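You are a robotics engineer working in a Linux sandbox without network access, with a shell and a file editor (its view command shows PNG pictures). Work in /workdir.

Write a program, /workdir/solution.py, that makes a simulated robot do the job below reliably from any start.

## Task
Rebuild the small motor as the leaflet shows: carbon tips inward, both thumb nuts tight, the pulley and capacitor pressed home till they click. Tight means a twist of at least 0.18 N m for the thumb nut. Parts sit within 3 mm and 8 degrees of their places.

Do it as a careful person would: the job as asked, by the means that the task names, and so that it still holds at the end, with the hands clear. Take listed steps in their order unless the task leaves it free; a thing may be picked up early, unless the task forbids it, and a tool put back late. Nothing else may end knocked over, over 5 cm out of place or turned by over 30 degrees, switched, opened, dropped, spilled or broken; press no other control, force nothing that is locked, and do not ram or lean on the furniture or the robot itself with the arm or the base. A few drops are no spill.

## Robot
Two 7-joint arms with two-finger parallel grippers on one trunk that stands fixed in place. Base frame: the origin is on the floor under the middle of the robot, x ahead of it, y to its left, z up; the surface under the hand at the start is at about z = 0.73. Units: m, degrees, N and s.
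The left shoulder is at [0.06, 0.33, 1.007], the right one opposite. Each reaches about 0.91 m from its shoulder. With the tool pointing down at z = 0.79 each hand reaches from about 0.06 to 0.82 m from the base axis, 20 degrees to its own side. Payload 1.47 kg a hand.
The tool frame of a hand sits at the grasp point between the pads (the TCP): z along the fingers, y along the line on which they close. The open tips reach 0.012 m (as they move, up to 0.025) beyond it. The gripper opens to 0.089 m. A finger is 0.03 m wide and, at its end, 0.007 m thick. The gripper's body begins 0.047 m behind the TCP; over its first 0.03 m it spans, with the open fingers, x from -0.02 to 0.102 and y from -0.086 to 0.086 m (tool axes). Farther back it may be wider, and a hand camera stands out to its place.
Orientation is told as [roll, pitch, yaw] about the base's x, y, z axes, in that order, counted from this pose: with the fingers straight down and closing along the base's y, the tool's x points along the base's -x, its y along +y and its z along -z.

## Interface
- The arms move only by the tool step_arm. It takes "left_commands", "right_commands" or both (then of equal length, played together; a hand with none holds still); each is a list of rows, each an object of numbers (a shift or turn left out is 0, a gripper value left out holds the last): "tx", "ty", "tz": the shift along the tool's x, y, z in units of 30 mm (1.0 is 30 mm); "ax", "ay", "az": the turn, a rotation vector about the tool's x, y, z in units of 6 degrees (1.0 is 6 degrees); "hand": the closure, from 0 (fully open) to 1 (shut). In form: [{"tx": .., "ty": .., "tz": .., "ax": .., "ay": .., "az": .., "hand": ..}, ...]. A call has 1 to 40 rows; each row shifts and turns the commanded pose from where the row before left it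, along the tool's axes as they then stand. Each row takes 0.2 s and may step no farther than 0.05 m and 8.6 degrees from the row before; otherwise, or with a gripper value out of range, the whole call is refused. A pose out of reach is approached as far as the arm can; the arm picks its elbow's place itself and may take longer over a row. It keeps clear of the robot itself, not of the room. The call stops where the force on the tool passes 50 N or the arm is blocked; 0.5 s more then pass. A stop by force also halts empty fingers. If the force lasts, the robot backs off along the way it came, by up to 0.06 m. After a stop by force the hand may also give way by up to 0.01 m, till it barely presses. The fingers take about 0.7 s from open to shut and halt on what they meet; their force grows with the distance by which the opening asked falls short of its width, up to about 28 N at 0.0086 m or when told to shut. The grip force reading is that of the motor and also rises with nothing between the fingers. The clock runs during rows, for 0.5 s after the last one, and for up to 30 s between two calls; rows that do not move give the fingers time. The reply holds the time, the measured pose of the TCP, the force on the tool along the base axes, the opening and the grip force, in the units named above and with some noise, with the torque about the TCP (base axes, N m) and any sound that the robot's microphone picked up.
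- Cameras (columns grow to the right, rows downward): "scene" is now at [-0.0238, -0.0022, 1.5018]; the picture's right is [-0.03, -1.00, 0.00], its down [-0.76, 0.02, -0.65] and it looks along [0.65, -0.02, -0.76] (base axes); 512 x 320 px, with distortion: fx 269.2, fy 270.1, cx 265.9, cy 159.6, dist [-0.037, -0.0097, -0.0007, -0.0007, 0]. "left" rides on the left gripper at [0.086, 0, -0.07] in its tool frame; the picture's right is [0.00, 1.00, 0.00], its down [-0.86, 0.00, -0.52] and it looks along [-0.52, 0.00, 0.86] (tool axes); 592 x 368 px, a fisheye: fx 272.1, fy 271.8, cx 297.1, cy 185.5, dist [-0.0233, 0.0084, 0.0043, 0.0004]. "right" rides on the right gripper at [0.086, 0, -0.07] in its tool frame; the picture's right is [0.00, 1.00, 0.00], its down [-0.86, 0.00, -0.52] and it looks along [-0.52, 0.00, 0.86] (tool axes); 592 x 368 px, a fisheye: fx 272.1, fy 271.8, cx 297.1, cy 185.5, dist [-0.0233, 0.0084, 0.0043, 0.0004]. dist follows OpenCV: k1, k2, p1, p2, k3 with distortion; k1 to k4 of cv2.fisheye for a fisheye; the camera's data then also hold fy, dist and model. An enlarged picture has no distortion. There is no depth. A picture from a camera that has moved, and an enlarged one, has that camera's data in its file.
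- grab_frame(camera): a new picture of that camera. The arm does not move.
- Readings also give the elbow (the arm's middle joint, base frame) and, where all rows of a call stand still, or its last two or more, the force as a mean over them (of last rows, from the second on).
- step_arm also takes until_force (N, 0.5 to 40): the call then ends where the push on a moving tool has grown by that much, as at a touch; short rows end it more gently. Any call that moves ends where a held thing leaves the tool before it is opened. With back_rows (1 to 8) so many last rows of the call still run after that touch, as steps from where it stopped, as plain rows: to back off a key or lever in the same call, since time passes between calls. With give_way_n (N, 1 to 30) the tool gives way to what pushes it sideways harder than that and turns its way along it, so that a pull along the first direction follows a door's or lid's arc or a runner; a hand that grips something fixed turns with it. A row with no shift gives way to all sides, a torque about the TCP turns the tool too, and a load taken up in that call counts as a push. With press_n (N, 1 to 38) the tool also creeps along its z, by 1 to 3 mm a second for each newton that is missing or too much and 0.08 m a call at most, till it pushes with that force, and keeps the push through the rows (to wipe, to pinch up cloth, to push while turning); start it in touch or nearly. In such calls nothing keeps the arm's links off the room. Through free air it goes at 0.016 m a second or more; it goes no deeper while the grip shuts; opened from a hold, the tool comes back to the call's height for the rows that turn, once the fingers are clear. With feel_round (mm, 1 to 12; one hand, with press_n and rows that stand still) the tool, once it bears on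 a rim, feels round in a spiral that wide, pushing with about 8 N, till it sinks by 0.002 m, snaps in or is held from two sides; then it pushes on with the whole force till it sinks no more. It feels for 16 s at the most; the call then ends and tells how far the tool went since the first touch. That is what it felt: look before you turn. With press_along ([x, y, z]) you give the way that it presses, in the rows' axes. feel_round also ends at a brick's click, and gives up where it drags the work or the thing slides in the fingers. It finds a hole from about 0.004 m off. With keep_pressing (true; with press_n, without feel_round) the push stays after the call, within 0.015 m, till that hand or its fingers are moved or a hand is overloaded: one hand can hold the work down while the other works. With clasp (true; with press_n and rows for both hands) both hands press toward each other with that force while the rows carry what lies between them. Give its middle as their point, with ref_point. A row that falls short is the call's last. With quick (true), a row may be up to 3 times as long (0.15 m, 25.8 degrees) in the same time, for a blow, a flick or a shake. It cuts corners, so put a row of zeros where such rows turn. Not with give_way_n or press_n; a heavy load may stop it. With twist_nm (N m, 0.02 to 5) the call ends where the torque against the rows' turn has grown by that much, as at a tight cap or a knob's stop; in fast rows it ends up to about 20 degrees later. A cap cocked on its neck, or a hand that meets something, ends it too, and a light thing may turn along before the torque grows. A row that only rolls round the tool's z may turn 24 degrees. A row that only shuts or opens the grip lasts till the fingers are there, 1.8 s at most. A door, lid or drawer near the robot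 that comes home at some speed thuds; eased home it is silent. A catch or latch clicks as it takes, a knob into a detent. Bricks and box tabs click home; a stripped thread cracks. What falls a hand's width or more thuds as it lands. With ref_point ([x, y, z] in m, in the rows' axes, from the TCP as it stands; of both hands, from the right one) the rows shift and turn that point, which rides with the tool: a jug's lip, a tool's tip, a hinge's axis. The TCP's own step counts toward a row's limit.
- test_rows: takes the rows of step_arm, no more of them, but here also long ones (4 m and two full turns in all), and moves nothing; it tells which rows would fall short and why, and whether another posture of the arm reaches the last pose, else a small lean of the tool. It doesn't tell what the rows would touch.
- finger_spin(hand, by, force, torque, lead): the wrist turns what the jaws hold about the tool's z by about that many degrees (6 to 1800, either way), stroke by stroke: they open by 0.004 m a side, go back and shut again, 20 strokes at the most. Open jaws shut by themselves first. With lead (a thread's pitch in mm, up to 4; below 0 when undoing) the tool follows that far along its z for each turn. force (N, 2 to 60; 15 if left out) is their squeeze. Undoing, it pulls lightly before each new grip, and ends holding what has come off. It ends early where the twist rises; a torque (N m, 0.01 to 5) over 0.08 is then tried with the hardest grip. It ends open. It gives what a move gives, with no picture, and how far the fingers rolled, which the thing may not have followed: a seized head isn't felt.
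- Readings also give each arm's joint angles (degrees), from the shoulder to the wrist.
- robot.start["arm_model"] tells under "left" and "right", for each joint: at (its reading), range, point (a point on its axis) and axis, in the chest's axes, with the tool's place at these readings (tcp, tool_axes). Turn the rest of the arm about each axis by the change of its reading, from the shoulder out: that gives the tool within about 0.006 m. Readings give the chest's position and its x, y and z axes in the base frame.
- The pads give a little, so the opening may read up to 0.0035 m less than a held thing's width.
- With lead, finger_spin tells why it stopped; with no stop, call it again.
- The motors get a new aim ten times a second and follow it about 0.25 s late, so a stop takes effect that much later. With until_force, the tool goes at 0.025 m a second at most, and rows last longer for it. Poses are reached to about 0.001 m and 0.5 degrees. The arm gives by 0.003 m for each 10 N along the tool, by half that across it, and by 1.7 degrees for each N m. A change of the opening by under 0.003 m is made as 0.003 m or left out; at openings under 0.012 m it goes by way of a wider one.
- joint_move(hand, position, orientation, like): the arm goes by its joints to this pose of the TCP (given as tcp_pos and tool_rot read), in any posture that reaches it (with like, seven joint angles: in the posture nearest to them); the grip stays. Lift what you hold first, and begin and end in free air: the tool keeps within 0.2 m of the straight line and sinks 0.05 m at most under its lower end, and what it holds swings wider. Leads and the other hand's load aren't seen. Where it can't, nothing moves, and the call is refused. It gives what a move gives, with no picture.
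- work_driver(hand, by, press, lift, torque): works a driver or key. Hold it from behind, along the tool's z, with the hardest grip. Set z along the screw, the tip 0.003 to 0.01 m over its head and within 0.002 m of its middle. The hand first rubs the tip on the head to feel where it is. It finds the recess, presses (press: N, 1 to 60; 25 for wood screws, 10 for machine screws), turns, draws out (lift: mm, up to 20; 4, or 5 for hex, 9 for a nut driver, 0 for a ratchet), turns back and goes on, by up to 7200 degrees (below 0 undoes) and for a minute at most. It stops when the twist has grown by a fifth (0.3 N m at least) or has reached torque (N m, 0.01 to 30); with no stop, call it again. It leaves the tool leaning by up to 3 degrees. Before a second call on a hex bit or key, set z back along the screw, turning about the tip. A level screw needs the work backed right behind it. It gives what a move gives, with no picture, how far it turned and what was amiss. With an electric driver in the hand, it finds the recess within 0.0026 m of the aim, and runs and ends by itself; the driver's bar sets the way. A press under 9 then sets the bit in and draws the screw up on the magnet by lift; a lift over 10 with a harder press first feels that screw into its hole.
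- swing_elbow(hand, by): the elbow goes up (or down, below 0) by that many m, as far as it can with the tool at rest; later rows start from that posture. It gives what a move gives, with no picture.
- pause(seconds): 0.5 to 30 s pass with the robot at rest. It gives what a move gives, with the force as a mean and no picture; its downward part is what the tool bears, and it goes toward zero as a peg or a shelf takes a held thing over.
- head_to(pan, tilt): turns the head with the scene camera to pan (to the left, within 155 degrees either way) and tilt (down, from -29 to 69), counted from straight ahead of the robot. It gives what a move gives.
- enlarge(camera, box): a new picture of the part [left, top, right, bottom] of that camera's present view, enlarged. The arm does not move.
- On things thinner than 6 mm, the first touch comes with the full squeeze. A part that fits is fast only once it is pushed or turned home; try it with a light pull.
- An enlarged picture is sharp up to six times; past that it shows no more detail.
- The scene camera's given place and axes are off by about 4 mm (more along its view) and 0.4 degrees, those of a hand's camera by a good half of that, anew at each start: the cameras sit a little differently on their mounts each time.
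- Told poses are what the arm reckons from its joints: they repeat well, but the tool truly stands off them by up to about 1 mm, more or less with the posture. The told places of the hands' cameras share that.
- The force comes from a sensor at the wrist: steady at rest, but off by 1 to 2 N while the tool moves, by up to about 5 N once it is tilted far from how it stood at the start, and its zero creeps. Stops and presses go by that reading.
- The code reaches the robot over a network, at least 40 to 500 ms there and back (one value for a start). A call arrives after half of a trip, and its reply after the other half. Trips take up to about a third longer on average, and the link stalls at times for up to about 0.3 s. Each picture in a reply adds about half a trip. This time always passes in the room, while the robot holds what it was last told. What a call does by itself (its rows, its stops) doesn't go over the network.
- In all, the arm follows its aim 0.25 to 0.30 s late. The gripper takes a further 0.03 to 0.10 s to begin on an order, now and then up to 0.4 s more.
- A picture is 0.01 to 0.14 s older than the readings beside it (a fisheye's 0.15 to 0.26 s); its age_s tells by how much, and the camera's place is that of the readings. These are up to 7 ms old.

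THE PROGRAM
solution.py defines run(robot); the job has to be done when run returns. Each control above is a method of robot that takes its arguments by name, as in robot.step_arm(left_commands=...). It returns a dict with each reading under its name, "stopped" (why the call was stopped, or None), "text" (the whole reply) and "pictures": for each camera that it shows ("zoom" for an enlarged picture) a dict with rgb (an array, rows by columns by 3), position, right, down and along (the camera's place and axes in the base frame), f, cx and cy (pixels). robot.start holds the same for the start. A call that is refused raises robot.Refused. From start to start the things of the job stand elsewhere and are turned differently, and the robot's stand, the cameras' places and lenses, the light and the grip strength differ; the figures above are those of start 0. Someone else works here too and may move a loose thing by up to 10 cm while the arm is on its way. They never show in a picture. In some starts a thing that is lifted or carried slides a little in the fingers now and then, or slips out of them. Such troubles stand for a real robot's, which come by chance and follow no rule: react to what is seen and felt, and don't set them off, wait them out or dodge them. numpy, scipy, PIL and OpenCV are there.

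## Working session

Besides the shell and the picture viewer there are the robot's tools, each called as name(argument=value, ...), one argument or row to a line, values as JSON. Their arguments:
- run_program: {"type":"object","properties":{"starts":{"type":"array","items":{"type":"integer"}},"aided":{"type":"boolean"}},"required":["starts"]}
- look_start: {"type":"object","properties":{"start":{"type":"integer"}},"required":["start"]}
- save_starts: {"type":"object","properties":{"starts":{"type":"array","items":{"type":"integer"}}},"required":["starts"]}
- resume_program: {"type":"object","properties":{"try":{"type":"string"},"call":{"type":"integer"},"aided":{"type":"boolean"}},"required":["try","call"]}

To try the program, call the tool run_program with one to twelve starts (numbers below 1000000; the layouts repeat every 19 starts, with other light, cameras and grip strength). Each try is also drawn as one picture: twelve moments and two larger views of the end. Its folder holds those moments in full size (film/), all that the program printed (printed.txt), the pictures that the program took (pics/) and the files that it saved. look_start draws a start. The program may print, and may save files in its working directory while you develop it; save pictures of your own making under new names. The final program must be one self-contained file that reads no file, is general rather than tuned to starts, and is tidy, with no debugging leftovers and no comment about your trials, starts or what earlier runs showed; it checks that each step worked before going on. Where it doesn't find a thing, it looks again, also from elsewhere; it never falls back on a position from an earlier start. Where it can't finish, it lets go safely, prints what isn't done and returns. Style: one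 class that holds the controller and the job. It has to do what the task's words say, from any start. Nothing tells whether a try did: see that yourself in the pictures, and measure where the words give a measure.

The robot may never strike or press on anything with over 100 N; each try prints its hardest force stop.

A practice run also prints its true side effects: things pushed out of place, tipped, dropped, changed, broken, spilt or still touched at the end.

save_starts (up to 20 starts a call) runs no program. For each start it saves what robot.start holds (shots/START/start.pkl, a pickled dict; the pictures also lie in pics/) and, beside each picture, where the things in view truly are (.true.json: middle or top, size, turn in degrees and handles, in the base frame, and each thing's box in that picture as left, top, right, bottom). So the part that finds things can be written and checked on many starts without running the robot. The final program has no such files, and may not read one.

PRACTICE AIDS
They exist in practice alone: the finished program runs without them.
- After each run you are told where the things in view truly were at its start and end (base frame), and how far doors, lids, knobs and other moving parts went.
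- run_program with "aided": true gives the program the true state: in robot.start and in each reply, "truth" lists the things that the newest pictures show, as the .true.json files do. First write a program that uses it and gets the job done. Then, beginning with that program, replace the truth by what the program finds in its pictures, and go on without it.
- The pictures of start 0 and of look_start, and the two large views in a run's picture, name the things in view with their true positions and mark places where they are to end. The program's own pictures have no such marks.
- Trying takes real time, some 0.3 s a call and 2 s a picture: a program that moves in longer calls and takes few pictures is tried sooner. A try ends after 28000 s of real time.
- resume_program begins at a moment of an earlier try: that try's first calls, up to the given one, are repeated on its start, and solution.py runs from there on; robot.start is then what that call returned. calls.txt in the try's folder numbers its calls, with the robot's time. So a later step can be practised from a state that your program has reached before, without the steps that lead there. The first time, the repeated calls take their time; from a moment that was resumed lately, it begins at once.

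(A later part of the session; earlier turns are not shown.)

```bash
cd /workdir; cat dev/g_job.py | sed -n 450,870p
```

```text
        part.T = merged(*seen, taken, known)[0] @ inverse(centre)
        part.grip = inverse(arm.tool) @ part.T

    def register(self, arm):
        """Measure the base, and with it the motor; gives the view, with how well it bears the base out."""
        base, load = self.base, [arm.load] if arm.load else []
        points = np.vstack([carry(item.T, thinned(item.shape.skin, 80)) for item in (base, *self.built)])
        view = self.look(arm, points)
        starts = [shifted(base.T, by) for by in (0 * X, 2 * X, -2 * X, 2 * Y, -2 * Y)]
        fit = self.fit_base(starts, self.seeing(view, base, *load))
        if fit.support < 0.35:
            view = self.look(arm, points + 110 * unit((points - middle_of(base)) * (1, 1, 0)))
            view.blockers = view.fingers
            rotations = [turn(Z, yaw) @ base.T[:3, :3] for yaw in range(-45, 46, 3)]
            elsewhere = self.fit_base(match_templates(base.shape, view, middle_of(base), BASE_TOP - 12, 110, rotations), view)
            fit = elsewhere if elsewhere.support > max(fit.support, 0.4) else fit
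        if fit.support < 0.3:
            raise RuntimeError("the base is not where it was")
        base.T, view.support = fit.T, fit.support
        for item in self.built:
            item.T = base.T @ item.local
        return view

    def fit_base(self, starts, view):
        """The first good fit of the base from these starts, or else the best."""
        fits = []
        for T in starts:
            fits.append(sharp_fit(self.base.shape, T, [view], belief((2, 2, 0.5), 0.15, 1), on_table(T), (3.0, 2.0, 1.2, 0.7, 0.5)))
            if fits[-1].support > 0.7:
                break
        return max(fits, key=lambda fit: fit.support, default=SimpleNamespace(support=0.0))

    def seated(self, arm, part):
        """Whether the part shows at its place, from where the hand is or else on the slant; in a pocket, from both at once.

        A holder that has been jolted out of its pocket meanwhile counts as built in no longer."""
        pocketed, first = part.kind in ("holder", "bearing"), self.register(arm)
        before, part.T = self.base.T, self.base.T @ part.local
        if not pocketed and sits_at(part.shape, part.T, [self.seeing(first, part)]):
            return True
        self.travel(arm, self.slanting_viewpoint(arm, part, arm.tool))
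        views = [self.register(arm)] + pocketed * [first]
        first.T, part.T = self.base.T @ inverse(before) @ first.T, self.base.T @ part.local
        sits = lambda item: sits_at(item.shape, item.T, [self.seeing(view, item, part) for view in views])
        self.built = [item for item in self.built if not item.kind == part.kind == "holder" or sits(item)]
        return sits(part)

    # ------------------------------------------------------------ planning

    def rate(self, part, T, holds, slacks=(4.5, 2.5, 10), drop=0.0, rise=40.0, near=None):
        shoulders = {name: arm.shoulder for name, arm in self.arms.items()}
        return rate_grasps(part.kind, T, holds, self.things(part), shoulders, slacks, drop, rise, self.misses, near)

    def motor_top(self):
        return max(carry(item.T, item.shape.skin)[:, 2].max() for item in (self.base, *self.built))

    def rate_place(self, part, place, holds, drop):
        target = self.base.T @ place.local
        leaves = self.rate(part, target, holds, place.slacks, drop, self.motor_top() + 12 - target[2, 3])
        for leave in leaves:
            leave.final = True
            if place.fastening == "thread" and not spins_true(leave.hold):
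                leave.cost = np.inf
        return leaves

    def free_spots(self, part):
        """Bare, flat places in front of the base and to each side of it, where the part can be set down."""
        ground = height_map(self.things(part), self.base.T[:2, 3], 750, TABLE, (0,), 5.0)
        heights = ground.layers[0].reshape(ground.size, -1)
        points = np.dstack([ground.origin + ground.cell * (np.moveaxis(np.indices(heights.shape), 0, -1) + 0.5), heights])
        inland = np.zeros(heights.shape, np.uint8)
        cv2.fillConvexPoly(inland, np.int32((self.table[:, ::-1] - ground.origin[::-1]) / ground.cell), 1)
        flat = cv2.morphologyEx(heights, cv2.MORPH_GRADIENT, np.ones((3, 3))) < 1
        room = ground.cell * ndimage.distance_transform_edt(flat & (inland > 0) & (heights < self.level_at(points) + 1))
        merits = [np.minimum(room, 100) - 0.15 * norm(points - carry(self.base.T, seed)) for seed in ((0, -120, 0), (-300, 0, 0), (300, 0, 0))]
        best = {np.unravel_index(merit.argmax(), merit.shape) for merit in merits}
        return [points[index] for index in best if room[index] > min(part.shape.radius + 5, room.max() - 1)]

    def stops(self, part, holds):
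        """The leavings for each way in which the part can rest on each free spot; a fall, a topple or a roll costs more."""
        found, shape = [], part.shape
        for spot, R in itertools.product(self.free_spots(part), attitudes(shape.rests, 45)):
            T = pose(spot - R @ shape.middle, R)
            T = shifted(T, (spot[2] - foot(shape, T)) * Z)
            rolls = part.kind not in PERIODS and abs(R[2, 2]) < 0.5
            topples = carry(T, shape.middle)[2] > spot[2] + 45 or all(angle_between(R[2], usual[2]) > 1 for usual, _ in shape.usual)
            risk = 8 * topples + 3 * rolls * abs(R[1, 2]) * (within(self.table, spot) < 130)
            found.append(self.rate(part, T, holds, (4.5,), 10.0))
            for leave in found[-1]:
                leave.cost += risk + 0.5 * leave.lift
        return found

    def plan(self, part, place, near=None):
        """The cost, taking and leaving that best bring the part on towards its place; near is the taking planned before.

        Where no way shows, there is no leaving, and the taking is only a pose to look from."""
        holds = grasps(part.kind)
        takes, leaves = self.rate(part, part.T, holds, near=near), self.rate_place(part, place, holds, place.drop)
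        best = best_pair(takes, leaves)
        if near and best[0] > REGRASP + 4:
            part.detours = part.detours or detours(self.stops(part, holds), leaves)
            best = min(best, best_pair(takes, part.detours), key=lambda pair: pair[0])
        if best[0] < np.inf:
            return best
        arm = self.nearer_arm(middle_of(part))
        return 20.0, SimpleNamespace(hand=arm.name, tool=self.viewpoint(arm, middle_of(part), 0, 10), opening=WIDEST), None

    def present_hold(self, arm):
        return SimpleNamespace(**{**vars(arm.load.hold), "T": inverse(arm.load.grip)})

    # ------------------------------------------------------------ handling

    def holds(self, arm):
        """Whether the fingers are still kept apart by their load."""
        return arm.width > arm.opening + 3

    def hover(self, part, place):
        """Measure the part from two sides, ending above it; gives the taking and the leaving."""
        _, take, _ = self.plan(part, place)
        self.inspect(self.arms[take.hand], part, take.tool)
        _, take, leave = self.plan(part, place, take)
        for _ in range(4):
            arm = self.arms[take.hand]
            arm.opening = take.opening
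            top = carry(part.T, part.shape.skin)[:, 2].max()
            self.misses.append(take)
            self.travel(arm, shifted(take.tool, max(35, top + 35 - take.tool[2, 3]) * Z) if leave else take.tool)
            view = self.seeing(self.close_up(arm, part, 12), part)
            fit = follow_up(part.shape, part.T, view, 12)
            if fit.score < 0.7:
                break
            self.misses.pop()
            self.note(part, fit, view)
            poised, (_, take, leave) = leave is not None, self.plan(part, place, take)
            if not leave:
                raise RuntimeError(f"no way shows to take the {part.kind}")
            if poised and take.hand == arm.name and norm(difference(take.tool, arm.aim)[3:]) < 0.15:
                return take, leave
        raise RuntimeError(f"the {part.kind} does not lie as it did")

    def pick(self, part, take, leave):
        """Come down round the part and close the fingers on it."""
        arm = self.arms[take.hand]
        arm.opening = take.opening
        self.misses.append(take)
        self.settle_at(arm, shifted(take.tool, (arm.aim[2, 3] - take.tool[2, 3]) * Z), 1.0)
        near, end = shifted(take.tool, 3 * Z), shifted(take.tool, -4 * take.hold.grazing * Z)
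        if self.drive(arm, between(arm.aim, near, 5) + between(near, end, 1.5), until_force=6)["stopped"]:
            if arm.tool[2, 3] > take.tool[2, 3] + 2.5:
                raise RuntimeError(f"the fingers met something on their way to the {part.kind}")
            room = -0.8 if take.hold.grazing else fingertip(take.hold.width) - fingertip(take.opening)
            self.glide(arm, shifted(arm.tool, room * Z))
        self.grip(arm, take.hold.width - (6 if take.hold.grazing else 10))
        if not -4 < arm.width - take.hold.width < 2:
            self.grip(arm, take.opening)
            raise RuntimeError(f"the fingers did not close on the {part.kind}")
        planned, up = inverse(take.tool) @ part.T, unit(arm.tool[2, :3] * (1, 0, 1))
        leave.part, part.hold = leave.tool @ planned, take.hold
        part.grip = part.taken = shifted(planned, (inverse(arm.tool) @ take.tool)[:3, 3] * (1, 0, 1))
        part.pinch = pose(carry(inverse(take.hold.T), take.hold.pivot), np.c_[np.cross(Y, up), Y, up])
        self.misses.pop()
        self.loose = [other for other in self.loose if other is not part]
        arm.load = part

    def release(self, arm, opening):
        """Stop pressing, open the fingers, and draw the hand straight up."""
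        if arm.tool[2, 3] > arm.aim[2, 3] + 0.5:
            self.glide(arm, shifted(arm.aim, (arm.tool[2, 3] + 0.3 - arm.aim[2, 3]) * Z))
        self.grip(arm, opening)
        arm.load = None
        self.glide(arm, within_reach(arm.shoulder, self.raised(arm, arm.aim[None])[0]), 25, still=2)

    def set_down(self, arm, leave):
        """Lay the held part on a free spot, by feel."""
        part, near = arm.load, shifted(leave.tool, (leave.lift + 7) * Z)
        self.travel(arm, shifted(near, 30 * Z), still=1)
        self.drive(arm, between(arm.aim, near, 4) + between(near, shifted(near, -9 * Z), 1.2), until_force=4)
        part.T, held = arm.tool @ part.grip, self.holds(arm)
        part.T = shifted(part.T, -self.headroom(part.shape, part.T) * Z)
        self.release(arm, leave.opening)
        if not held:
            raise RuntimeError(f"the {part.kind} has slipped out of the fingers")
        self.loose.append(part)

    def lower(self, arm, seat, place, end, free):
        """Lower the held part by feel towards end mm above its seat, easing it where it binds; gives how far above it stays."""
        for _ in range(4):
            heights = [arm.aim[2, 3] - seat[2, 3]]
            while len(heights) == 1 or heights[-1] > end:
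                slow = any(-4 < heights[-1] - gate < 8 for gate in (*place.gates, end))
                heights.append(max(heights[-1] - (1.5 if slow else 5), end))
            stopped = self.drive(arm, [shifted(seat, height * self.base.T[:3, 2]) for height in heights[1:]], until_force=6)["stopped"]
            short = arm.tool[2, 3] - seat[2, 3]
            if not stopped or not max(place.entered, end + 1.5) < short < place.gates[0] - 7:
                break
            seat = shifted(seat, (arm.tool[:3, 3] - seat[:3, 3] + np.clip(0.15 * (arm.force - free), -0.8, 0.8)) * (1, 1, 0))
        return short

    def lookouts(self, arm, above):
        """Poses beside this one from which the camera sees the base past the fingers, their load and the motor; the best first."""
        points, ahead = carry(self.base.T, at_height(circle_points(1, n=24) * (70, 56), 0)), unit(np.cross(above[:3, 1], -Z))

        def drawbacks(tool):
            camera, load = tool @ CAMERA, planes_at(tool @ arm.load.grip, arm.load.shape.planes)
            rows = np.array([raw_pixel(self.lenses[arm.name], camera, point)[1] for point in points])
            unseen = hidden(points, camera[:3, 3], np.concatenate([finger_planes(tool, arm.width), load])) | (np.abs(rows - 184) > 175)
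            screened = unseen | hidden(points, camera[:3, 3], solids_of(self.built))
            return (max(unseen.mean(), 0.3) + 1.5 * max(screened.mean(), 0.55) + norm(tool[:3, 3] - above[:3, 3]) / 500
                    + min(strain(arm.shoulder, tool), 6) / 15)

        shifts = itertools.product((25, 60, 95, 130, 180), (0, -60, 60, -110, 110))
        return sorted((within_reach(arm.shoulder, shifted(above, np.cross(Z, ahead) * aside - ahead * back)) for back, aside in shifts),
                      key=drawbacks)

    def look_out(self, arm, above):
        """Measure the base from beside this pose, and where it shows poorly, from elsewhere."""
        best, *others = self.lookouts(arm, above)
        self.travel(arm, best)
        with contextlib.suppress(RuntimeError):
            if self.register(arm).support > 0.4:
                return
        self.travel(arm, next(tool for tool in others if norm(tool[:3, 3] - best[:3, 3]) > 65))
        self.register(arm)

    def come_over(self, arm, leave, place):
        """Bring the held part over the motor, measure both, and plan anew if it has slid in the fingers; gives the leaving."""
        part = arm.load
        for _ in range(3):
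            local = inverse(self.base.T) @ leave.part
            above = shifted(leave.tool, (self.motor_top() + 10 - foot(part.shape, leave.part)) * Z)
            self.look_out(arm, above)
            self.sight(arm)
            slid = difference(leave.tool @ part.grip @ pose(part.shape.middle), leave.part @ pose(part.shape.middle))
            if norm(slid[:3]) < 3 and norm(slid[3:]) < 0.1:
                part.local = local
                return leave
            leaves = self.rate_place(part, place, [self.present_hold(arm)], place.drop and place.drop + 3)
            leave = next(leave for leave in leaves if leave.hand == arm.name)
            if leave.cost == np.inf:
                break
        raise RuntimeError(f"the {part.kind} has slid too far in the fingers")

    def insert(self, arm, leave, place):
        """Lower the held part onto its seat; where it balks, measure it again and try a little to one side."""
        part = arm.load
        for attempt, (ahead, aside) in enumerate(PROBES):
            if attempt:
                self.sight(arm)
            seat = self.base.T @ part.local @ inverse(part.grip)
            across = unit(seat[:3, 1] * (1, 1, 0))
            seat = shifted(seat, ahead * np.cross(across, Z) + aside * across)
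            if not attempt:
                self.glide(arm, shifted(seat, (arm.aim[2, 3] - seat[2, 3]) * Z), still=1)
            poised = shifted(seat, (place.gates[0] + 6) * self.base.T[:3, 2])
            if arm.aim[2, 3] > poised[2, 3] + 15 and self.drive(arm, between(arm.aim, poised, 5), until_force=8)["stopped"]:
                break
            self.settle_at(arm, poised)
            self.clicked, free = False, arm.force
            short = self.lower(arm, seat, place, leave.lift if leave.lift > 0.5 else -2, free)
            entered = short < max(place.entered, leave.lift + 1.3, min(place.entered + 0.6 * attempt, 6.5))
            if not self.holds(arm):
                raise RuntimeError(f"the {part.kind} has slipped out of the fingers")
            if entered and (place.fastening != "click" or self.press_home(arm, free)):
                return
            self.glide(arm, shifted(arm.aim, (seat[2, 3] + place.gates[0] + 6 - arm.aim[2, 3]) * Z), 5, still=1)
        self.misses.append(leave)
        raise RuntimeError(f"the {part.kind} does not go home")

    def press_home(self, arm, free):
        """Press the held part down; whether it has clicked, or else withstands a light pull."""
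        for force in (30, 38):
            if not self.clicked:
                self.drive(arm, [arm.aim] * 10, press_n=force, press_along=(-arm.aim[2, :3]).tolist())
                arm.aim = arm.tool
        for _ in range(9):
            if self.clicked or arm.force[2] < free[2] - 6:
                return True
            self.glide(arm, shifted(arm.aim, 2 * Z))
        return False

    def on_thread(self, part, place):
        """Whether the part is a nut that stands on its stud already, where it can only be turned."""
        T = inverse(self.base.T @ place.local) @ part.T
        return place.fastening == "thread" and norm(T[:2, 3]) < 4 and T[2, 3] < place.entered and angle_between(T[:3, 2], Z) < 10

    def over_stud(self, arm, place, tips):
        """The tool's pose on the stud's axis, rolled as it is now, with the fingertips this far above the base."""
        upright = pose(carry(self.base.T, (*place.local[:2, 3], tips + fingertip(arm.load.hold.width))),
                       aligning(arm.tool[:3, 2], -self.base.T[:3, 2]) @ arm.tool[:3, :3])
        return leaning_out(arm.shoulder, upright, carry(self.base.T, (*place.local[:2, 3], tips + 3)))

    def screw_down(self, arm, place):
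        """Spin the nut down its stud till it is tight; whether it has made all its turns on the way."""
        rolled, stalls = 0, 0
        for call in range(8):
            astray = difference(arm.tool, self.over_stud(arm, place, 129))
            if call or norm(astray[:2]) > 1.8 or norm(astray[3:]) > 0.07:
                self.grip(arm, 34)
                self.settle_at(arm, self.over_stud(arm, place, 126 if call else 129), 0.6)
            reply = self.call("finger_spin", hand=arm.name, by=1800, force=15, torque=0.3, lead=1.0)
            arm.aim, arm.opening = arm.tool, 34
            rolled += abs(reply.get("fingers rolled", 0))
            stalls = stalls + 1 if "twist" in (reply["stopped"] or "") else 0
            if stalls > 1 or (stalls and rolled > 1900):
                return rolled > 1900
        raise RuntimeError("the nut does not come tight")

    def enter(self, part):
        part.T, part.score = self.base.T @ part.local, 1.0
        self.built.append(part)
        self.setbacks, self.misses = 0, []

    def put(self, arm, leave, place):
        """Set the held part in its place and fasten it if it is of that kind; whether it then sits."""
        part = arm.load
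        if self.on_thread(part, place):
            part.local = place.local
        else:
            leave = self.come_over(arm, leave, place)
            self.insert(arm, leave, place)
        fast = self.screw_down(arm, place) if place.fastening == "thread" else place.fastening and self.clicked
        self.release(arm, max(leave.opening, arm.opening))
        if fast or self.seated(arm, part):
            return True
        self.misses.append(leave)
        self.loose.append(part)
        return False

    # ------------------------------------------------------------ the whole job

    def prepare(self):
        for arm in self.arms.values():
            self.park(arm)
        self.find_fixtures()
        for arm in self.arms.values():
            self.calibrate_hand(arm)
        views = self.survey()
        self.calibrate_head(views)
        self.find_parts(views, set(KINDS), self.level_at)
        self.prepared = True

    def fit(self, place):
        """Do one step of the leaflet; the part is taken anew where it has to be held otherwise, or has come to sit askew."""
        parts = [part for part in self.loose if part.kind == place.kind]
        if not parts:
            raise RuntimeError(f"no {place.kind} is to be seen")
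        part = min(parts, key=lambda part: self.plan(part, place)[0] + 20 * (part.score < SURE) - 50 * self.on_motor(middle_of(part)))
        for _ in range(6):
            take, leave = self.hover(part, place)
            self.pick(part, take, leave)
            if not leave.final:
                self.set_down(self.arms[take.hand], leave)
            elif self.put(self.arms[take.hand], leave, place):
                return self.enter(part)
        raise RuntimeError(f"the {part.kind} can't be brought to sit in its place")

    def on_motor(self, point):
        return bool((np.abs(carry(inverse(self.base.T), point)[:2]) < (75, 60)).all())

    def free_hands(self):
        """Set down whatever a hand still holds."""
        for arm in self.arms.values():
            arm.aim = arm.tool
            if arm.load and self.holds(arm):
                stops = self.stops(arm.load, [self.present_hold(arm), arm.load.hold])
                leave = min((leave for leave in itertools.chain(*stops) if leave.hand == arm.name), key=lambda leave: leave.cost)
                if leave.cost == np.inf:
                    raise RuntimeError(f"there is no room to set the {arm.load.kind} down")
                self.set_down(arm, leave)
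            arm.load = None

    def recover(self):
        """After a setback: free the hands, and find anew all parts that are not where they were."""
        place = self.to_do()[0]
        self.free_hands()
        views = self.survey()
        self.loose = [part for part in self.loose if part.kind != place.kind and any(still_there(part.shape, part.T, view) for view in views)]
        self.find_parts(views, {kind for kind in KINDS if self.lacking(kind)}, self.level_at)
        for part in [part for part in self.loose if part.kind == place.kind and part.score < SURE + 0.12]:
            with contextlib.suppress(RuntimeError):
                arm = self.nearer_arm(middle_of(part))
                self.inspect(arm, part, tool_at(arm.shoulder, middle_of(part), -Z, 0))
        if self.lacking(place.kind):
            self.search_motor(place)
            self.search_table(place.kind)

    def withdraw(self):
        """Let go of any load on firm ground, and take both hands clear of the work."""
        with contextlib.suppress(*SETBACKS):
            self.free_hands()
        for arm in self.arms.values():
            with contextlib.suppress(*SETBACKS):
                if arm.load:
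                    self.drive(arm, between(arm.aim, shifted(arm.aim, (TABLE - arm.aim[2, 3]) * Z), 4), until_force=5)
                    self.release(arm, arm.load.hold.width + 8)
                if not arm.parked:
                    self.park(arm)

    def run(self):
        trouble = None
        while self.to_do() and self.setbacks <= MOST_SETBACKS:
            try:
                if not self.prepared:
                    self.prepare()
                elif trouble:
                    self.recover()
                else:
                    self.fit(self.to_do()[0])
                trouble = None
            except SETBACKS as setback:
                trouble = setback
                self.setbacks += 1
        self.withdraw()
        if self.to_do():
            print(f"Not done, because {trouble}. Still to fit: {', '.join(place.kind for place in self.to_do())}.")


def run(robot):
    MotorBuilder(robot).run()
```

```bash
cd /workdir; ls runs/034_start90 | head -50; ls runs/034_start90/pics | tail -150 | head -60; grep -an "STEP 18" runs/034_start90/log.txt | head -3; cat dev/show.py; cat dev/off.py
```

```text
calls.txt
film
film.png
log.txt
pics
printed.txt
solution.py
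state00.pkl
state01.pkl
state02.pkl
state03.pkl
state04.pkl
state05.pkl
state06.pkl
state07.pkl
state08.pkl
state09.pkl
state10.pkl
state11.pkl
state12.pkl
state13.pkl
state14.pkl
state15.pkl
state16.pkl
state17.pkl
state18.pkl
state18_454.pkl
state18_462.pkl
state18_522.pkl
state18_534.pkl
state18_536.pkl
state18_553.pkl
state18_555.pkl
state18_574.pkl
state18_576.pkl
state18_591.pkl
state18_595.pkl
state18_612.pkl
state18_614.pkl
state18_632.pkl
state18_634.pkl
state18_652.pkl
state18_658.pkl
state18_675.pkl
state_end.pkl
truth.pkl
v007.pkl
v009.pkl
v011.pkl
v013.pkl
597_zoom.json
597_zoom.png
598_zoom.json
598_zoom.png
599_zoom.json
599_zoom.png
600_zoom.json
600_zoom.png
601_zoom.json
601_zoom.png
603_zoom.json
603_zoom.png
607_zoom.json
607_zoom.png
610_zoom.json
610_zoom.png
612_zoom.json
612_zoom.png
614_zoom.json
614_zoom.png
617_zoom.json
617_zoom.png
618_zoom.json
618_zoom.png
619_zoom.json
619_zoom.png
620_zoom.json
620_zoom.png
621_zoom.json
621_zoom.png
622_zoom.json
622_zoom.png
624_zoom.json
624_zoom.png
627_zoom.json
627_zoom.png
631_zoom.json
631_zoom.png
634_zoom.json
634_zoom.png
636_zoom.json
636_zoom.png
638_zoom.json
638_zoom.png
639_zoom.json
639_zoom.png
640_zoom.json
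640_zoom.png
641_zoom.json
641_zoom.png
642_zoom.json
642_zoom.png
643_zoom.json
643_zoom.png
649_zoom.json
649_zoom.png
651_zoom.json
651_zoom.png
653_zoom.json
653_zoom.png
948:[450 1522] ==== STEP 18 pulley call 450 
961:[454 1538] ==== STEP 18 pulley call 454 recover
971:[462 1545] ==== STEP 18 pulley call 462 
# show.py RUN N[:kind] ... : views with the believed poses drawn in
exec(open('/workdir/dev/off.py').read())
run=sys.argv[1]; ims=[]; lab=[]
for a in sys.argv[2:]:
    n=int(a.rstrip('r')); v,b=view(run,n); items=[]
    if not a.endswith('r'):
        for arm in b.arms.values():
            if arm.load: arm.load.T=arm.tool@arm.load.grip
        its=[*b.things(),*[arm.load for arm in b.arms.values() if arm.load]]
        im=(255*(v.rgb/255)**0.8).astype('u1')[:,:,::-1].copy()
        for it in its:
            if it.kind in('leaflet','left board','right board'): continue
            vv=b.seeing(v,it,*its[len(b.things()):]) if hasattr(v,'fingers') else v
            p,t,s=seen_edges(it.shape,it.T,vv)
            for q in project(v,carry(it.T,p[s]))[0]: cv2.circle(im,(int(q[0]*16),int(q[1]*16)),12,(255,0,255),-1,cv2.LINE_AA,4)
    else: im=draw(v,[])
    ims.append(im); lab.append('%d %s'%(n,v.who))
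sheet(ims,min(3,len(ims)),labels=lab)
# offline helper: loads the dev build without running; state(), view()
import os,sys,glob,time
os.chdir('/tmp')
_D='/workdir/dev/'
for _f in 'dv a_geom b_shapes c_vision d_parts e_find f_plan g_job z_dev'.split(): exec(compile(open(_D+_f+'.py').read(),_f,'exec'),globals())
UNTIL=99
def L(*a): print(*[np.round(x,2) if isinstance(x,(np.ndarray,float)) else x for x in a])
def _b(st):
    b=MotorBuilder.__new__(MotorBuilder); vars(b).update(dict(prepared=True,setbacks=0,misses=[],doubts=[],clicked=False)); vars(b).update(_fat(st))
    for p in b.loose: p.detours=None
    b.misses=[]
    for a in b.arms.values(): a.berth=np.array([330.0, 580 * a.side, 1010])
    return b
def state(run,k):
    return _b(pickle.load(open('/workdir/runs/%s/state%s.pkl'%(run,'%02d'%k if isinstance(k,int) else k),'rb'))[1])
def view(run,n):
    v,st,who,cam=pickle.load(open('/workdir/runs/%s/v%03d.pkl'%(run,n),'rb')); v=_fat(v); b=_b(st); v.who=who; v.cam=cam
    if cam in b.arms: v.fingers=finger_planes(b.arms[cam].tool,b.arms[cam].width)
    return v,b
def views(run,who=None):
    out=[]
    for f in sorted(glob.glob('/workdir/runs/%s/v[0-9]*.pkl'%run),key=lambda f:int(os.path.basename(f)[1:-4])):
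        n=int(os.path.basename(f)[1:-4])
        if who is None or pickle.load(open(f,'rb'))[2] in who: out.append(n)
    return out
def truth_log(run):
    out={}; f=open('/workdir/runs/%s/truth.pkl'%run,'rb')
    while True:
        try: n,T=pickle.load(f); out[n]=T
        except EOFError: return out
def true_of(TL,n,kind,c):
    ts=[t for t in TL.get(n,[]) if _NM.get(t['name'],t['name'])==kind]
    t=min(ts,key=lambda t:norm(1000*np.array(t['centre'])-c)) if ts else None
    return (1000*np.array(t['centre']),t['tilt']) if t and norm(1000*np.array(t['centre'])-c)<15 else (None,None)
```

```bash
cd /workdir; awk '/==== STEP 18/{k=1} k' runs/034_start90/log.txt | sed -n 1,140p | sed 's/  */ /g' | cut -c1-260
```

```text
[450 1522] ==== STEP 18 pulley call 450 
[450 1522] plan pulley 1.0 right w 30 [-5. 0. 32.] yaw90 lean15 roll0 c0.4 l0.0 | yaw-135 lean15 roll-0 c0.1 l0.0 
[450 1522] plan pulley 1.0 right w 30 [-5. 0. 32.] yaw90 lean15 roll0 c0.4 l0.0 | yaw-135 lean15 roll-0 c0.1 l0.0 
[451 1528] step_a r 16 [ 476.3 -273.6 927.4] F [ 0.2 -0.2 0.1] M [ 0.04 0.08 -0.08] w28.4 
[451 1528] off [-0.3 1.8 -4.2] [-0.5 0.3 -0.3]
[452 1528] view right [ 75. 130. 190. 244.] inspect
[452 1528] note pulley sc1.09 [ 643.6 -401.6 747.3] z[-0.58 0.22 0.79] 
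[452 1528] plan pulley 2.9 right w 30 [-9. 0. 28.] yaw-212 lean7 roll-9 c1.8 l0.0 | yaw90 lean-30 roll0 c1.2 l0.0 
[453 1538] step_a r 29 [ 637.8 -402.2 799.2] F [ 0.2 -0.1 0.2] M [ 0.01 0.09 -0.04] w39.6 
[453 1538] off [-0.9 -0.1 -1.9] [-0. -0. -0.2]
[454 1538] view right [250. 150. 363. 263.] close_up
[454 1538] follow sc0.59 sup0.43
[454 1538] !!!! SETBACK the pulley does not lie as it did
[454 1538] ==== STEP 18 pulley call 454 recover
[455 1543] step_a r 15 [ 329.6 -580.4 1010.4] F [ 0.2 -0.2 0.1] M [ 0.04 0.08 -0.04] w39.6 
[456 1545] joint_ r 0 {'position': [0.33, -0.58, 1.01], 'orientation': [0.0, 0.0, 137.20344480566908], 'like': [-42.796555194330935, -20.945297235020348, 0.0, 129.91288551123063, 0.0, 71.03241172378972, -0.0]} [ 330.3 -579.7 1010. ] F [ 0.2 -0.2 -0.1] M [ 0.04
[457 1545] view scene [ 68. 77. 244. 187.] recover
[458 1545] view scene [ 68. 84. 244. 194.] recover
[459 1545] view scene [181. 77. 357. 187.] recover
[460 1545] view scene [181. 84. 357. 194.] recover
[461 1545] view scene [295. 77. 471. 187.] recover
[462 1545] view scene [295. 84. 471. 194.] recover
[462 1545] PARTS 4s pulley 1.03 [ 647 -404 739] up1.0;
[462 1545] ==== STEP 18 pulley call 462 
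[462 1545] plan pulley 1.1 right w 30 [-5. 0. 32.] yaw85 lean15 roll0 c0.5 l0.0 | yaw-135 lean15 roll-0 c0.1 l0.0 
[462 1545] plan pulley 1.1 right w 30 [-5. 0. 32.] yaw85 lean15 roll0 c0.5 l0.0 | yaw-135 lean15 roll-0 c0.1 l0.0 
[463 1562] step_a r 29 [ 477.5 -275.6 930.4] F [ 0.1 -0.3 0.1] M [ 0.06 0.07 -0.06] w39.6 
[464 1562] view right [ 78. 129. 192. 243.] inspect
[464 1562] note pulley sc1.08 [ 643.8 -402.2 747.2] z[-0.57 0.21 0.79] 
[464 1562] plan pulley 3.1 right w 30 [-5. 0. 32.] yaw-200 lean53 roll0 c2.5 l0.0 | yaw-135 lean15 roll-0 c0.1 l0.0 
[465 1572] step_a r 34 [ 634.2 -398.5 802.6] F [-0.1 -0.4 -0.1] M [ 0.01 0.07 -0.02] w39.6 [ -50 32 44 126 -141 34 133]
[466 1576] step_a r 14 [ 584.6 -148.8 1004. ] F [-0.1 -0.3 0.1] M [ 0.04 0.03 -0.04] w39.6 
[467 1579] joint_ r 0 {'position': [0.5849065904031534, -0.14962763808940222, 1.0041454709566142], 'orientation': [0.0, 0.0, -161.02274841103568], 'like': [18.977251588964297, 15.614867934716024, 0.0, 90.39866109271127, 0.0, 73.98647097257272, -0.0]} [ 585.3 -
[468 1581] joint_ r 0 {'position': [0.6343441591608123, -0.3987465100720335, 0.9843272723083418], 'orientation': [0.0, 52.685417010412166, 160.13595933544318], 'like': [-0.2790538990895465, 3.5135880435575757, 0.0, 137.67307890832478, 0.0, -12.213712644214553,
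[469 1584] step_a r 7 [ 634.3 -398.5 802.4] F [ 0.1 -0.2 0. ] M [ 0. 0.11 -0.05] w39.6 
[470 1584] view right [244. 213. 351. 320.] close_up
[470 1584] follow sc0.81 sup0.57
[470 1584] note pulley sc0.81 [ 648.2 -404.2 743.2] z[-0.58 0.22 0.79] 
[470 1584] plan pulley 2.7 right w 30 [-3. 0. 39.] yaw-200 lean53 roll0 c1.0 l0.0 | yaw-150 lean15 roll-0 c0.1 l0.0 
[471 1587] step_a r 2 [ 633.4 -398.7 803. ] F [ 0.1 -0.1 -0.1] M [-0.03 0.08 -0.05] w39.6 
[472 1590] step_a r 9 {'until_force': 6} [ 634.2 -399.4 767.5] F [ 0.2 -0.1 0.1] M [-0.01 0.11 -0.05] w39.6 
[473 1592] step_a r 1 [ 634.2 -399.5 767.7] F [0.2 0. 0.2] M [-0.02 0.11 -0.06] w28.1 
[474 1596] step_a r 18 [634.9 -10.9 932.8] F [ 0.1 -0.5 0.2] M [0.05 0.07 0. ] w28.1 
[475 1596] view right [207. 71. 387. 251.] register
[475 1596] fit fit_base base sup0.87 sc0.91 [654.1 -0.6 743.6] z[0. 0. 1.] yaw-89.9 d [-0.6 -1. -0.5] [-0. -0. 0.1]
[476 1596] view right [241. 198. 352. 309.] close_up
[476 1596] held sup0.91 sc1.25
[476 1596] sight pulley [-2.7 1.2 1.2] [ -0.3 -23. -0. ] 
[477 1602] step_a r 8 [627.2 -16.4 934.2] F [ 0.1 -0.4 0.1] M [0.02 0.08 0. ] w28.1 
[478 1602] view right [213. 136. 384. 307.] register
[478 1602] fit fit_base base sup0.98 sc1.19 [654.1 0.1 743.7] z[0. 0. 1.] yaw-90.0 d [0. 0.7 0.1] [-0. -0. -0.1]
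[479 1602] view right [245. 201. 353. 309.] close_up
[479 1602] held sup0.93 sc1.25
[479 1602] sight pulley [-2.6 0.6 1.9] [ -0.2 -23. 0. ] 
[480 1605] step_a r 2 [648.3 -2.7 934.2] F [ 0.1 -0.3 0. ] M [ 0.01 0.08 -0.01] w28.1 
[481 1607] step_a r 2 [648.5 -3. 932.1] F [ 0.2 -0.4 0.1] M [0.03 0.09 0.01] w28.1 
[482 1608] step_a r 2 [648.5 -2.9 932.2] F [ 0.2 -0.4 -0.1] M [0.04 0.07 0. ] w28.1 
[483 1610] step_a r 2 [647.5 -3.3 932.7] F [ 0.1 -0.4 -0.1] M [0.05 0.07 0.01] w28.1 
[484 1612] step_a r 12 {'until_force': 6} [648. -3.3 927.8] F [ 0. -0.4 0.8] M [0.04 0.06 0. ] w28.1 stopped in row 8 (right hand): FORCE
[484 1612] off [ 0. -0.2 20. ] [0.2 0.1 0. ]
[484 1612] SHORT 18.0 gate 16.5 end -2.0 dF [-0.1 0. 0.9]
[485 1613] step_a r 2 [648. -3.4 931.6] F [ 0.1 -0.4 0. ] M [0.03 0.08 0. ] w28.1 
[486 1613] view right [244. 200. 352. 307.] close_up
[486 1613] held sup0.91 sc1.27
[486 1613] sight pulley [-2.8 0.5 1.5] [ -0.4 -23.1 -0.1] 
[487 1616] step_a r 2 [646.9 -3.3 932.7] F [ 0.2 -0.4 -0.2] M [0.04 0.08 0.01] w28.1 
[488 1617] step_a r 2 [646.9 -3.2 932.7] F [ 0.3 -0.3 -0.1] M [0.03 0.09 0. ] w28.1 
[489 1618] step_a r 2 [646.9 -4.4 931.9] F [ 0.2 -0.3 0. ] M [0.03 0.09 0. ] w28.1 
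[490 1620] step_a r 12 {'until_force': 6} [648.2 -3.8 928. ] F [ 0. -0.4 0.6] M [0.03 0.07 0. ] w28.1 stopped in row 7 (right hand): FORCE
[490 1620] off [ 1.1 -0. 20.4] [-0. 0. -0.4]
[490 1620] SHORT 18.4 gate 16.5 end -2.0 dF [-0.2 -0.1 0.6]
[491 1622] step_a r 2 [647.4 -3.7 932. ] F [ 0.2 -0.3 -0.1] M [ 0.02 0.07 -0.01] w28.1 
[492 1622] view right [244. 201. 352. 308.] close_up
[492 1622] held sup0.95 sc1.28
[492 1622] sight pulley [-2.7 0.6 1.8] [ -0.4 -23. -0.1] 
[493 1624] step_a r 2 [649. -2.7 932. ] F [ 0.2 -0.4 -0.2] M [ 0.05 0.05 -0.01] w28.1 
[494 1626] step_a r 2 [648.9 -2.8 932. ] F [ 0.1 -0.6 -0.1] M [0.06 0.06 0. ] w28.1 
[495 1627] step_a r 2 [649.9 -1.5 931.9] F [ 0.1 -0.4 -0.1] M [0.04 0.06 0. ] w28.1 
[495 1627] off [ 0.6 0.8 -0.4] [0.1 0. 0.1]
[496 1630] step_a r 12 {'until_force': 6} [650. -2.7 927.5] F [ 0.2 -0.4 0.4] M [0.03 0.09 0.01] w28.1 stopped in row 8 (right hand): FORCE
[496 1630] off [ 0.7 -0.4 19.7] [-0.2 -0.5 0. ]
[496 1630] SHORT 17.7 gate 16.5 end -2.0 dF [0.1 0. 0.5]
[497 1631] step_a r 2 [648.7 -2.5 931.6] F [ 0. -0.5 -0.2] M [0.06 0.06 0. ] w28.1 
[497 1631] off [-1.3 0.2 -0.7] [0. 0. 0.]
[498 1631] view right [244. 200. 352. 308.] close_up
[498 1631] held sup0.93 sc1.29
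[498 1631] sight pulley [-2.5 0.9 1.8] [ -0.4 -22.1 -0. ] 
[499 1633] step_a r 2 [649.1 -3.5 933. ] F [ 0.1 -0.1 -0.1] M [ 0.01 0.06 -0.04] w28.1 
[499 1633] off [0.3 0.1 0.8] [-0.2 0.4 -0.1]
[500 1634] step_a r 2 [648.1 -2.9 931.9] F [ 0. -0.5 0. ] M [0.04 0.06 0.01] w28.1 
[500 1634] off [-0.7 0.7 -0.3] [-0.1 -0.1 -0. ]
[501 1636] step_a r 2 [649.6 -3.9 931.9] F [ 0.1 -0.5 0. ] M [0.05 0.07 0. ] w28.1 
[501 1636] off [ 0.8 -0.3 -0.3] [-0.1 -0.1 -0. ]
[502 1638] step_a r 12 {'until_force': 6} [648.5 -3.9 927.7] F [ 0.1 -0.7 0.7] M [0.06 0.06 0.01] w28.1 stopped in row 7 (right hand): FORCE
[502 1638] off [-0.3 -0.3 20. ] [-0.1 -0.1 -0. ]
[502 1638] SHORT 18.0 gate 16.5 end -2.0 dF [ 0. -0.2 0.7]
[503 1639] step_a r 2 [648.5 -3.7 932. ] F [ 0.1 -0.3 -0.2] M [0.03 0.06 0. ] w28.1 
[504 1639] view right [245. 200. 352. 308.] close_up
[504 1639] held sup0.95 sc1.28
[504 1639] sight pulley [-3. 0.8 1.7] [ -0.2 -22.9 0.1] 
[505 1642] step_a r 2 [647.4 -1.8 932.8] F [ 0.3 -0.6 -0.1] M [0.06 0.09 0.03] w28.1 
[506 1644] step_a r 12 {'until_force': 6} [647.9 -1.7 927.8] F [-0.1 -0.4 0.7] M [0.02 0.07 0. ] w28.1 stopped in row 8 (right hand): FORCE
[506 1644] off [ 0.2 -0.1 19.9] [ 0.1 0.1 -0.1]
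[506 1644] SHORT 17.9 gate 16.5 end -2.0 dF [-0.4 0.2 0.8]
[507 1645] step_a r 2 [648. -1.1 932.4] F [ 0.1 -0.3 -0.1] M [0.03 0.07 0. ] w28.1 
[508 1645] view right [245. 201. 352. 308.] close_up
[508 1645] held sup0.97 sc1.30
[508 1645] sight pulley [-2.7 0.7 1.8] [ -0.1 -22.8 0.2] 
[509 1648] step_a r 2 [646. -4.1 932.3] F [ 0.2 -0.4 -0.2] M [0.05 0.07 0.01] w28.1 
[509 1648] off [0.2 0.2 0. ] [ 0.3 0.2 -0.1]
[510 1650] step_a r 12 {'until_force': 6} [645.9 -4.1 927.5] F [-0.2 -0.5 0.7] M [0.03 0.07 0. ] w28.1 stopped in row 7 (right hand): FORCE
[510 1650] off [ 0.2 0.2 19.7] [ 0.1 -0.4 0.2]
[510 1650] SHORT 17.7 gate 16.5 end -2.0 dF [-0.4 -0.1 0.9]
[511 1651] step_a r 2 [645.7 -4.1 932.2] F [ 0.2 -0.2 -0.2] M [ 0.02 0.07 -0.01] w28.1 
[512 1651] view right [244. 200. 352. 308.] close_up
[512 1651] held sup0.91 sc1.25
[512 1651] sight pulley [-2.5 0.9 1.6] [ -0.4 -22. 0. ] 
[513 1654] step_a r 2 [650.4 -2. 932.1] F [ 0.1 -0.3 -0.1] M [ 0.03 0.07 -0.01] w28.1 
[513 1654] off [-0.2 -0.9 -0. ] [-0.4 0.1 0.1]
[514 1655] step_a r 2 [650.5 -1.2 932.1] F [ 0. -0.2 -0.1] M [ 0.02 0.06 -0.02] w28.1 
[515 1658] step_a r 12 {'until_force': 6} [650.7 -0.3 920.7] F [ 0.6 -0.2 0.9] M [0.06 0.06 0. ] w28.1 stopped in row 10 (right hand): FORCE
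[515 1658] off [ 0.1 0.8 13.1] [0.1 0.1 0.1]
[515 1658] SHORT 11.1 gate 16.5 end -2.0 dF [0.6 0. 1. ]
[516 1660] step_a r 4 [650.7 -0.3 932. ] F [ 0.2 -0.3 -0.1] M [0.04 0.07 0.01] w28.1 
[517 1660] view right [245. 200. 353. 308.] close_up
[517 1660] held sup0.95 sc1.31
[517 1660] sight pulley [-2.6 0.9 1.7] [ -0.2 -22.8 0.1] 
[518 1662] step_a r 2 [648.1 -3.4 932. ] F [ 0.2 -0.5 -0.1] M [0.06 0.07 0.01] w28.1 
[519 1663] step_a r 2 [648.1 -1.9 931.8] F [ 0. -0.5 -0.1] M [0.06 0.05 0. ] w28.1 
[520 1664] step_a r 2 [648.3 -2.8 932.4] F [ 0.1 -0.2 -0.2] M [ 0.03 0.06 -0.03] w28.1 
[520 1664] off [ 0.3 -0.2 0.2] [ 0.3 -0.3 -0. ]
[521 1667] step_a r 12 {'until_force': 6} [648.1 -3.3 927.5] F [-0.5 -0.5 0.7] M [ 0.03 0.06 -0.01] w28.1 stopped in row 8 (right hand): FORCE
[521 1667] off [ 0.1 -0.7 19.8] [-0.1 -0. -0.1]
[521 1667] SHORT 17.8 gate 16.5 end -2.0 dF [-0.6 -0.3 0.9]
[522 1668] step_a r 2 [648. -2.9 931.7] F [ 0.2 -0.4 -0.2] M [0.06 0.08 0.01] w28.1 
[522 1668] !!!! SETBACK the pulley does not go home
[522 1668] ==== STEP 18 pulley call 522 recover
[522 1668] spots [517. -2. 730.] [ 657. -492. 730.] [692. 288. 739.]
[523 1673] step_a r 11 [518.9 -0. 805.6] F [ 0. -0.3 -0.1] M [ 0.04 0.04 -0.02] w28.1 
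[523 1673] off [-0.2 1. 0.1] [-0. -0.1 0.1]
```

```bash
cd /workdir; python dev/show.py 034_start90 452 454 464 470 476 479 && echo ok
```

```text
ok
```

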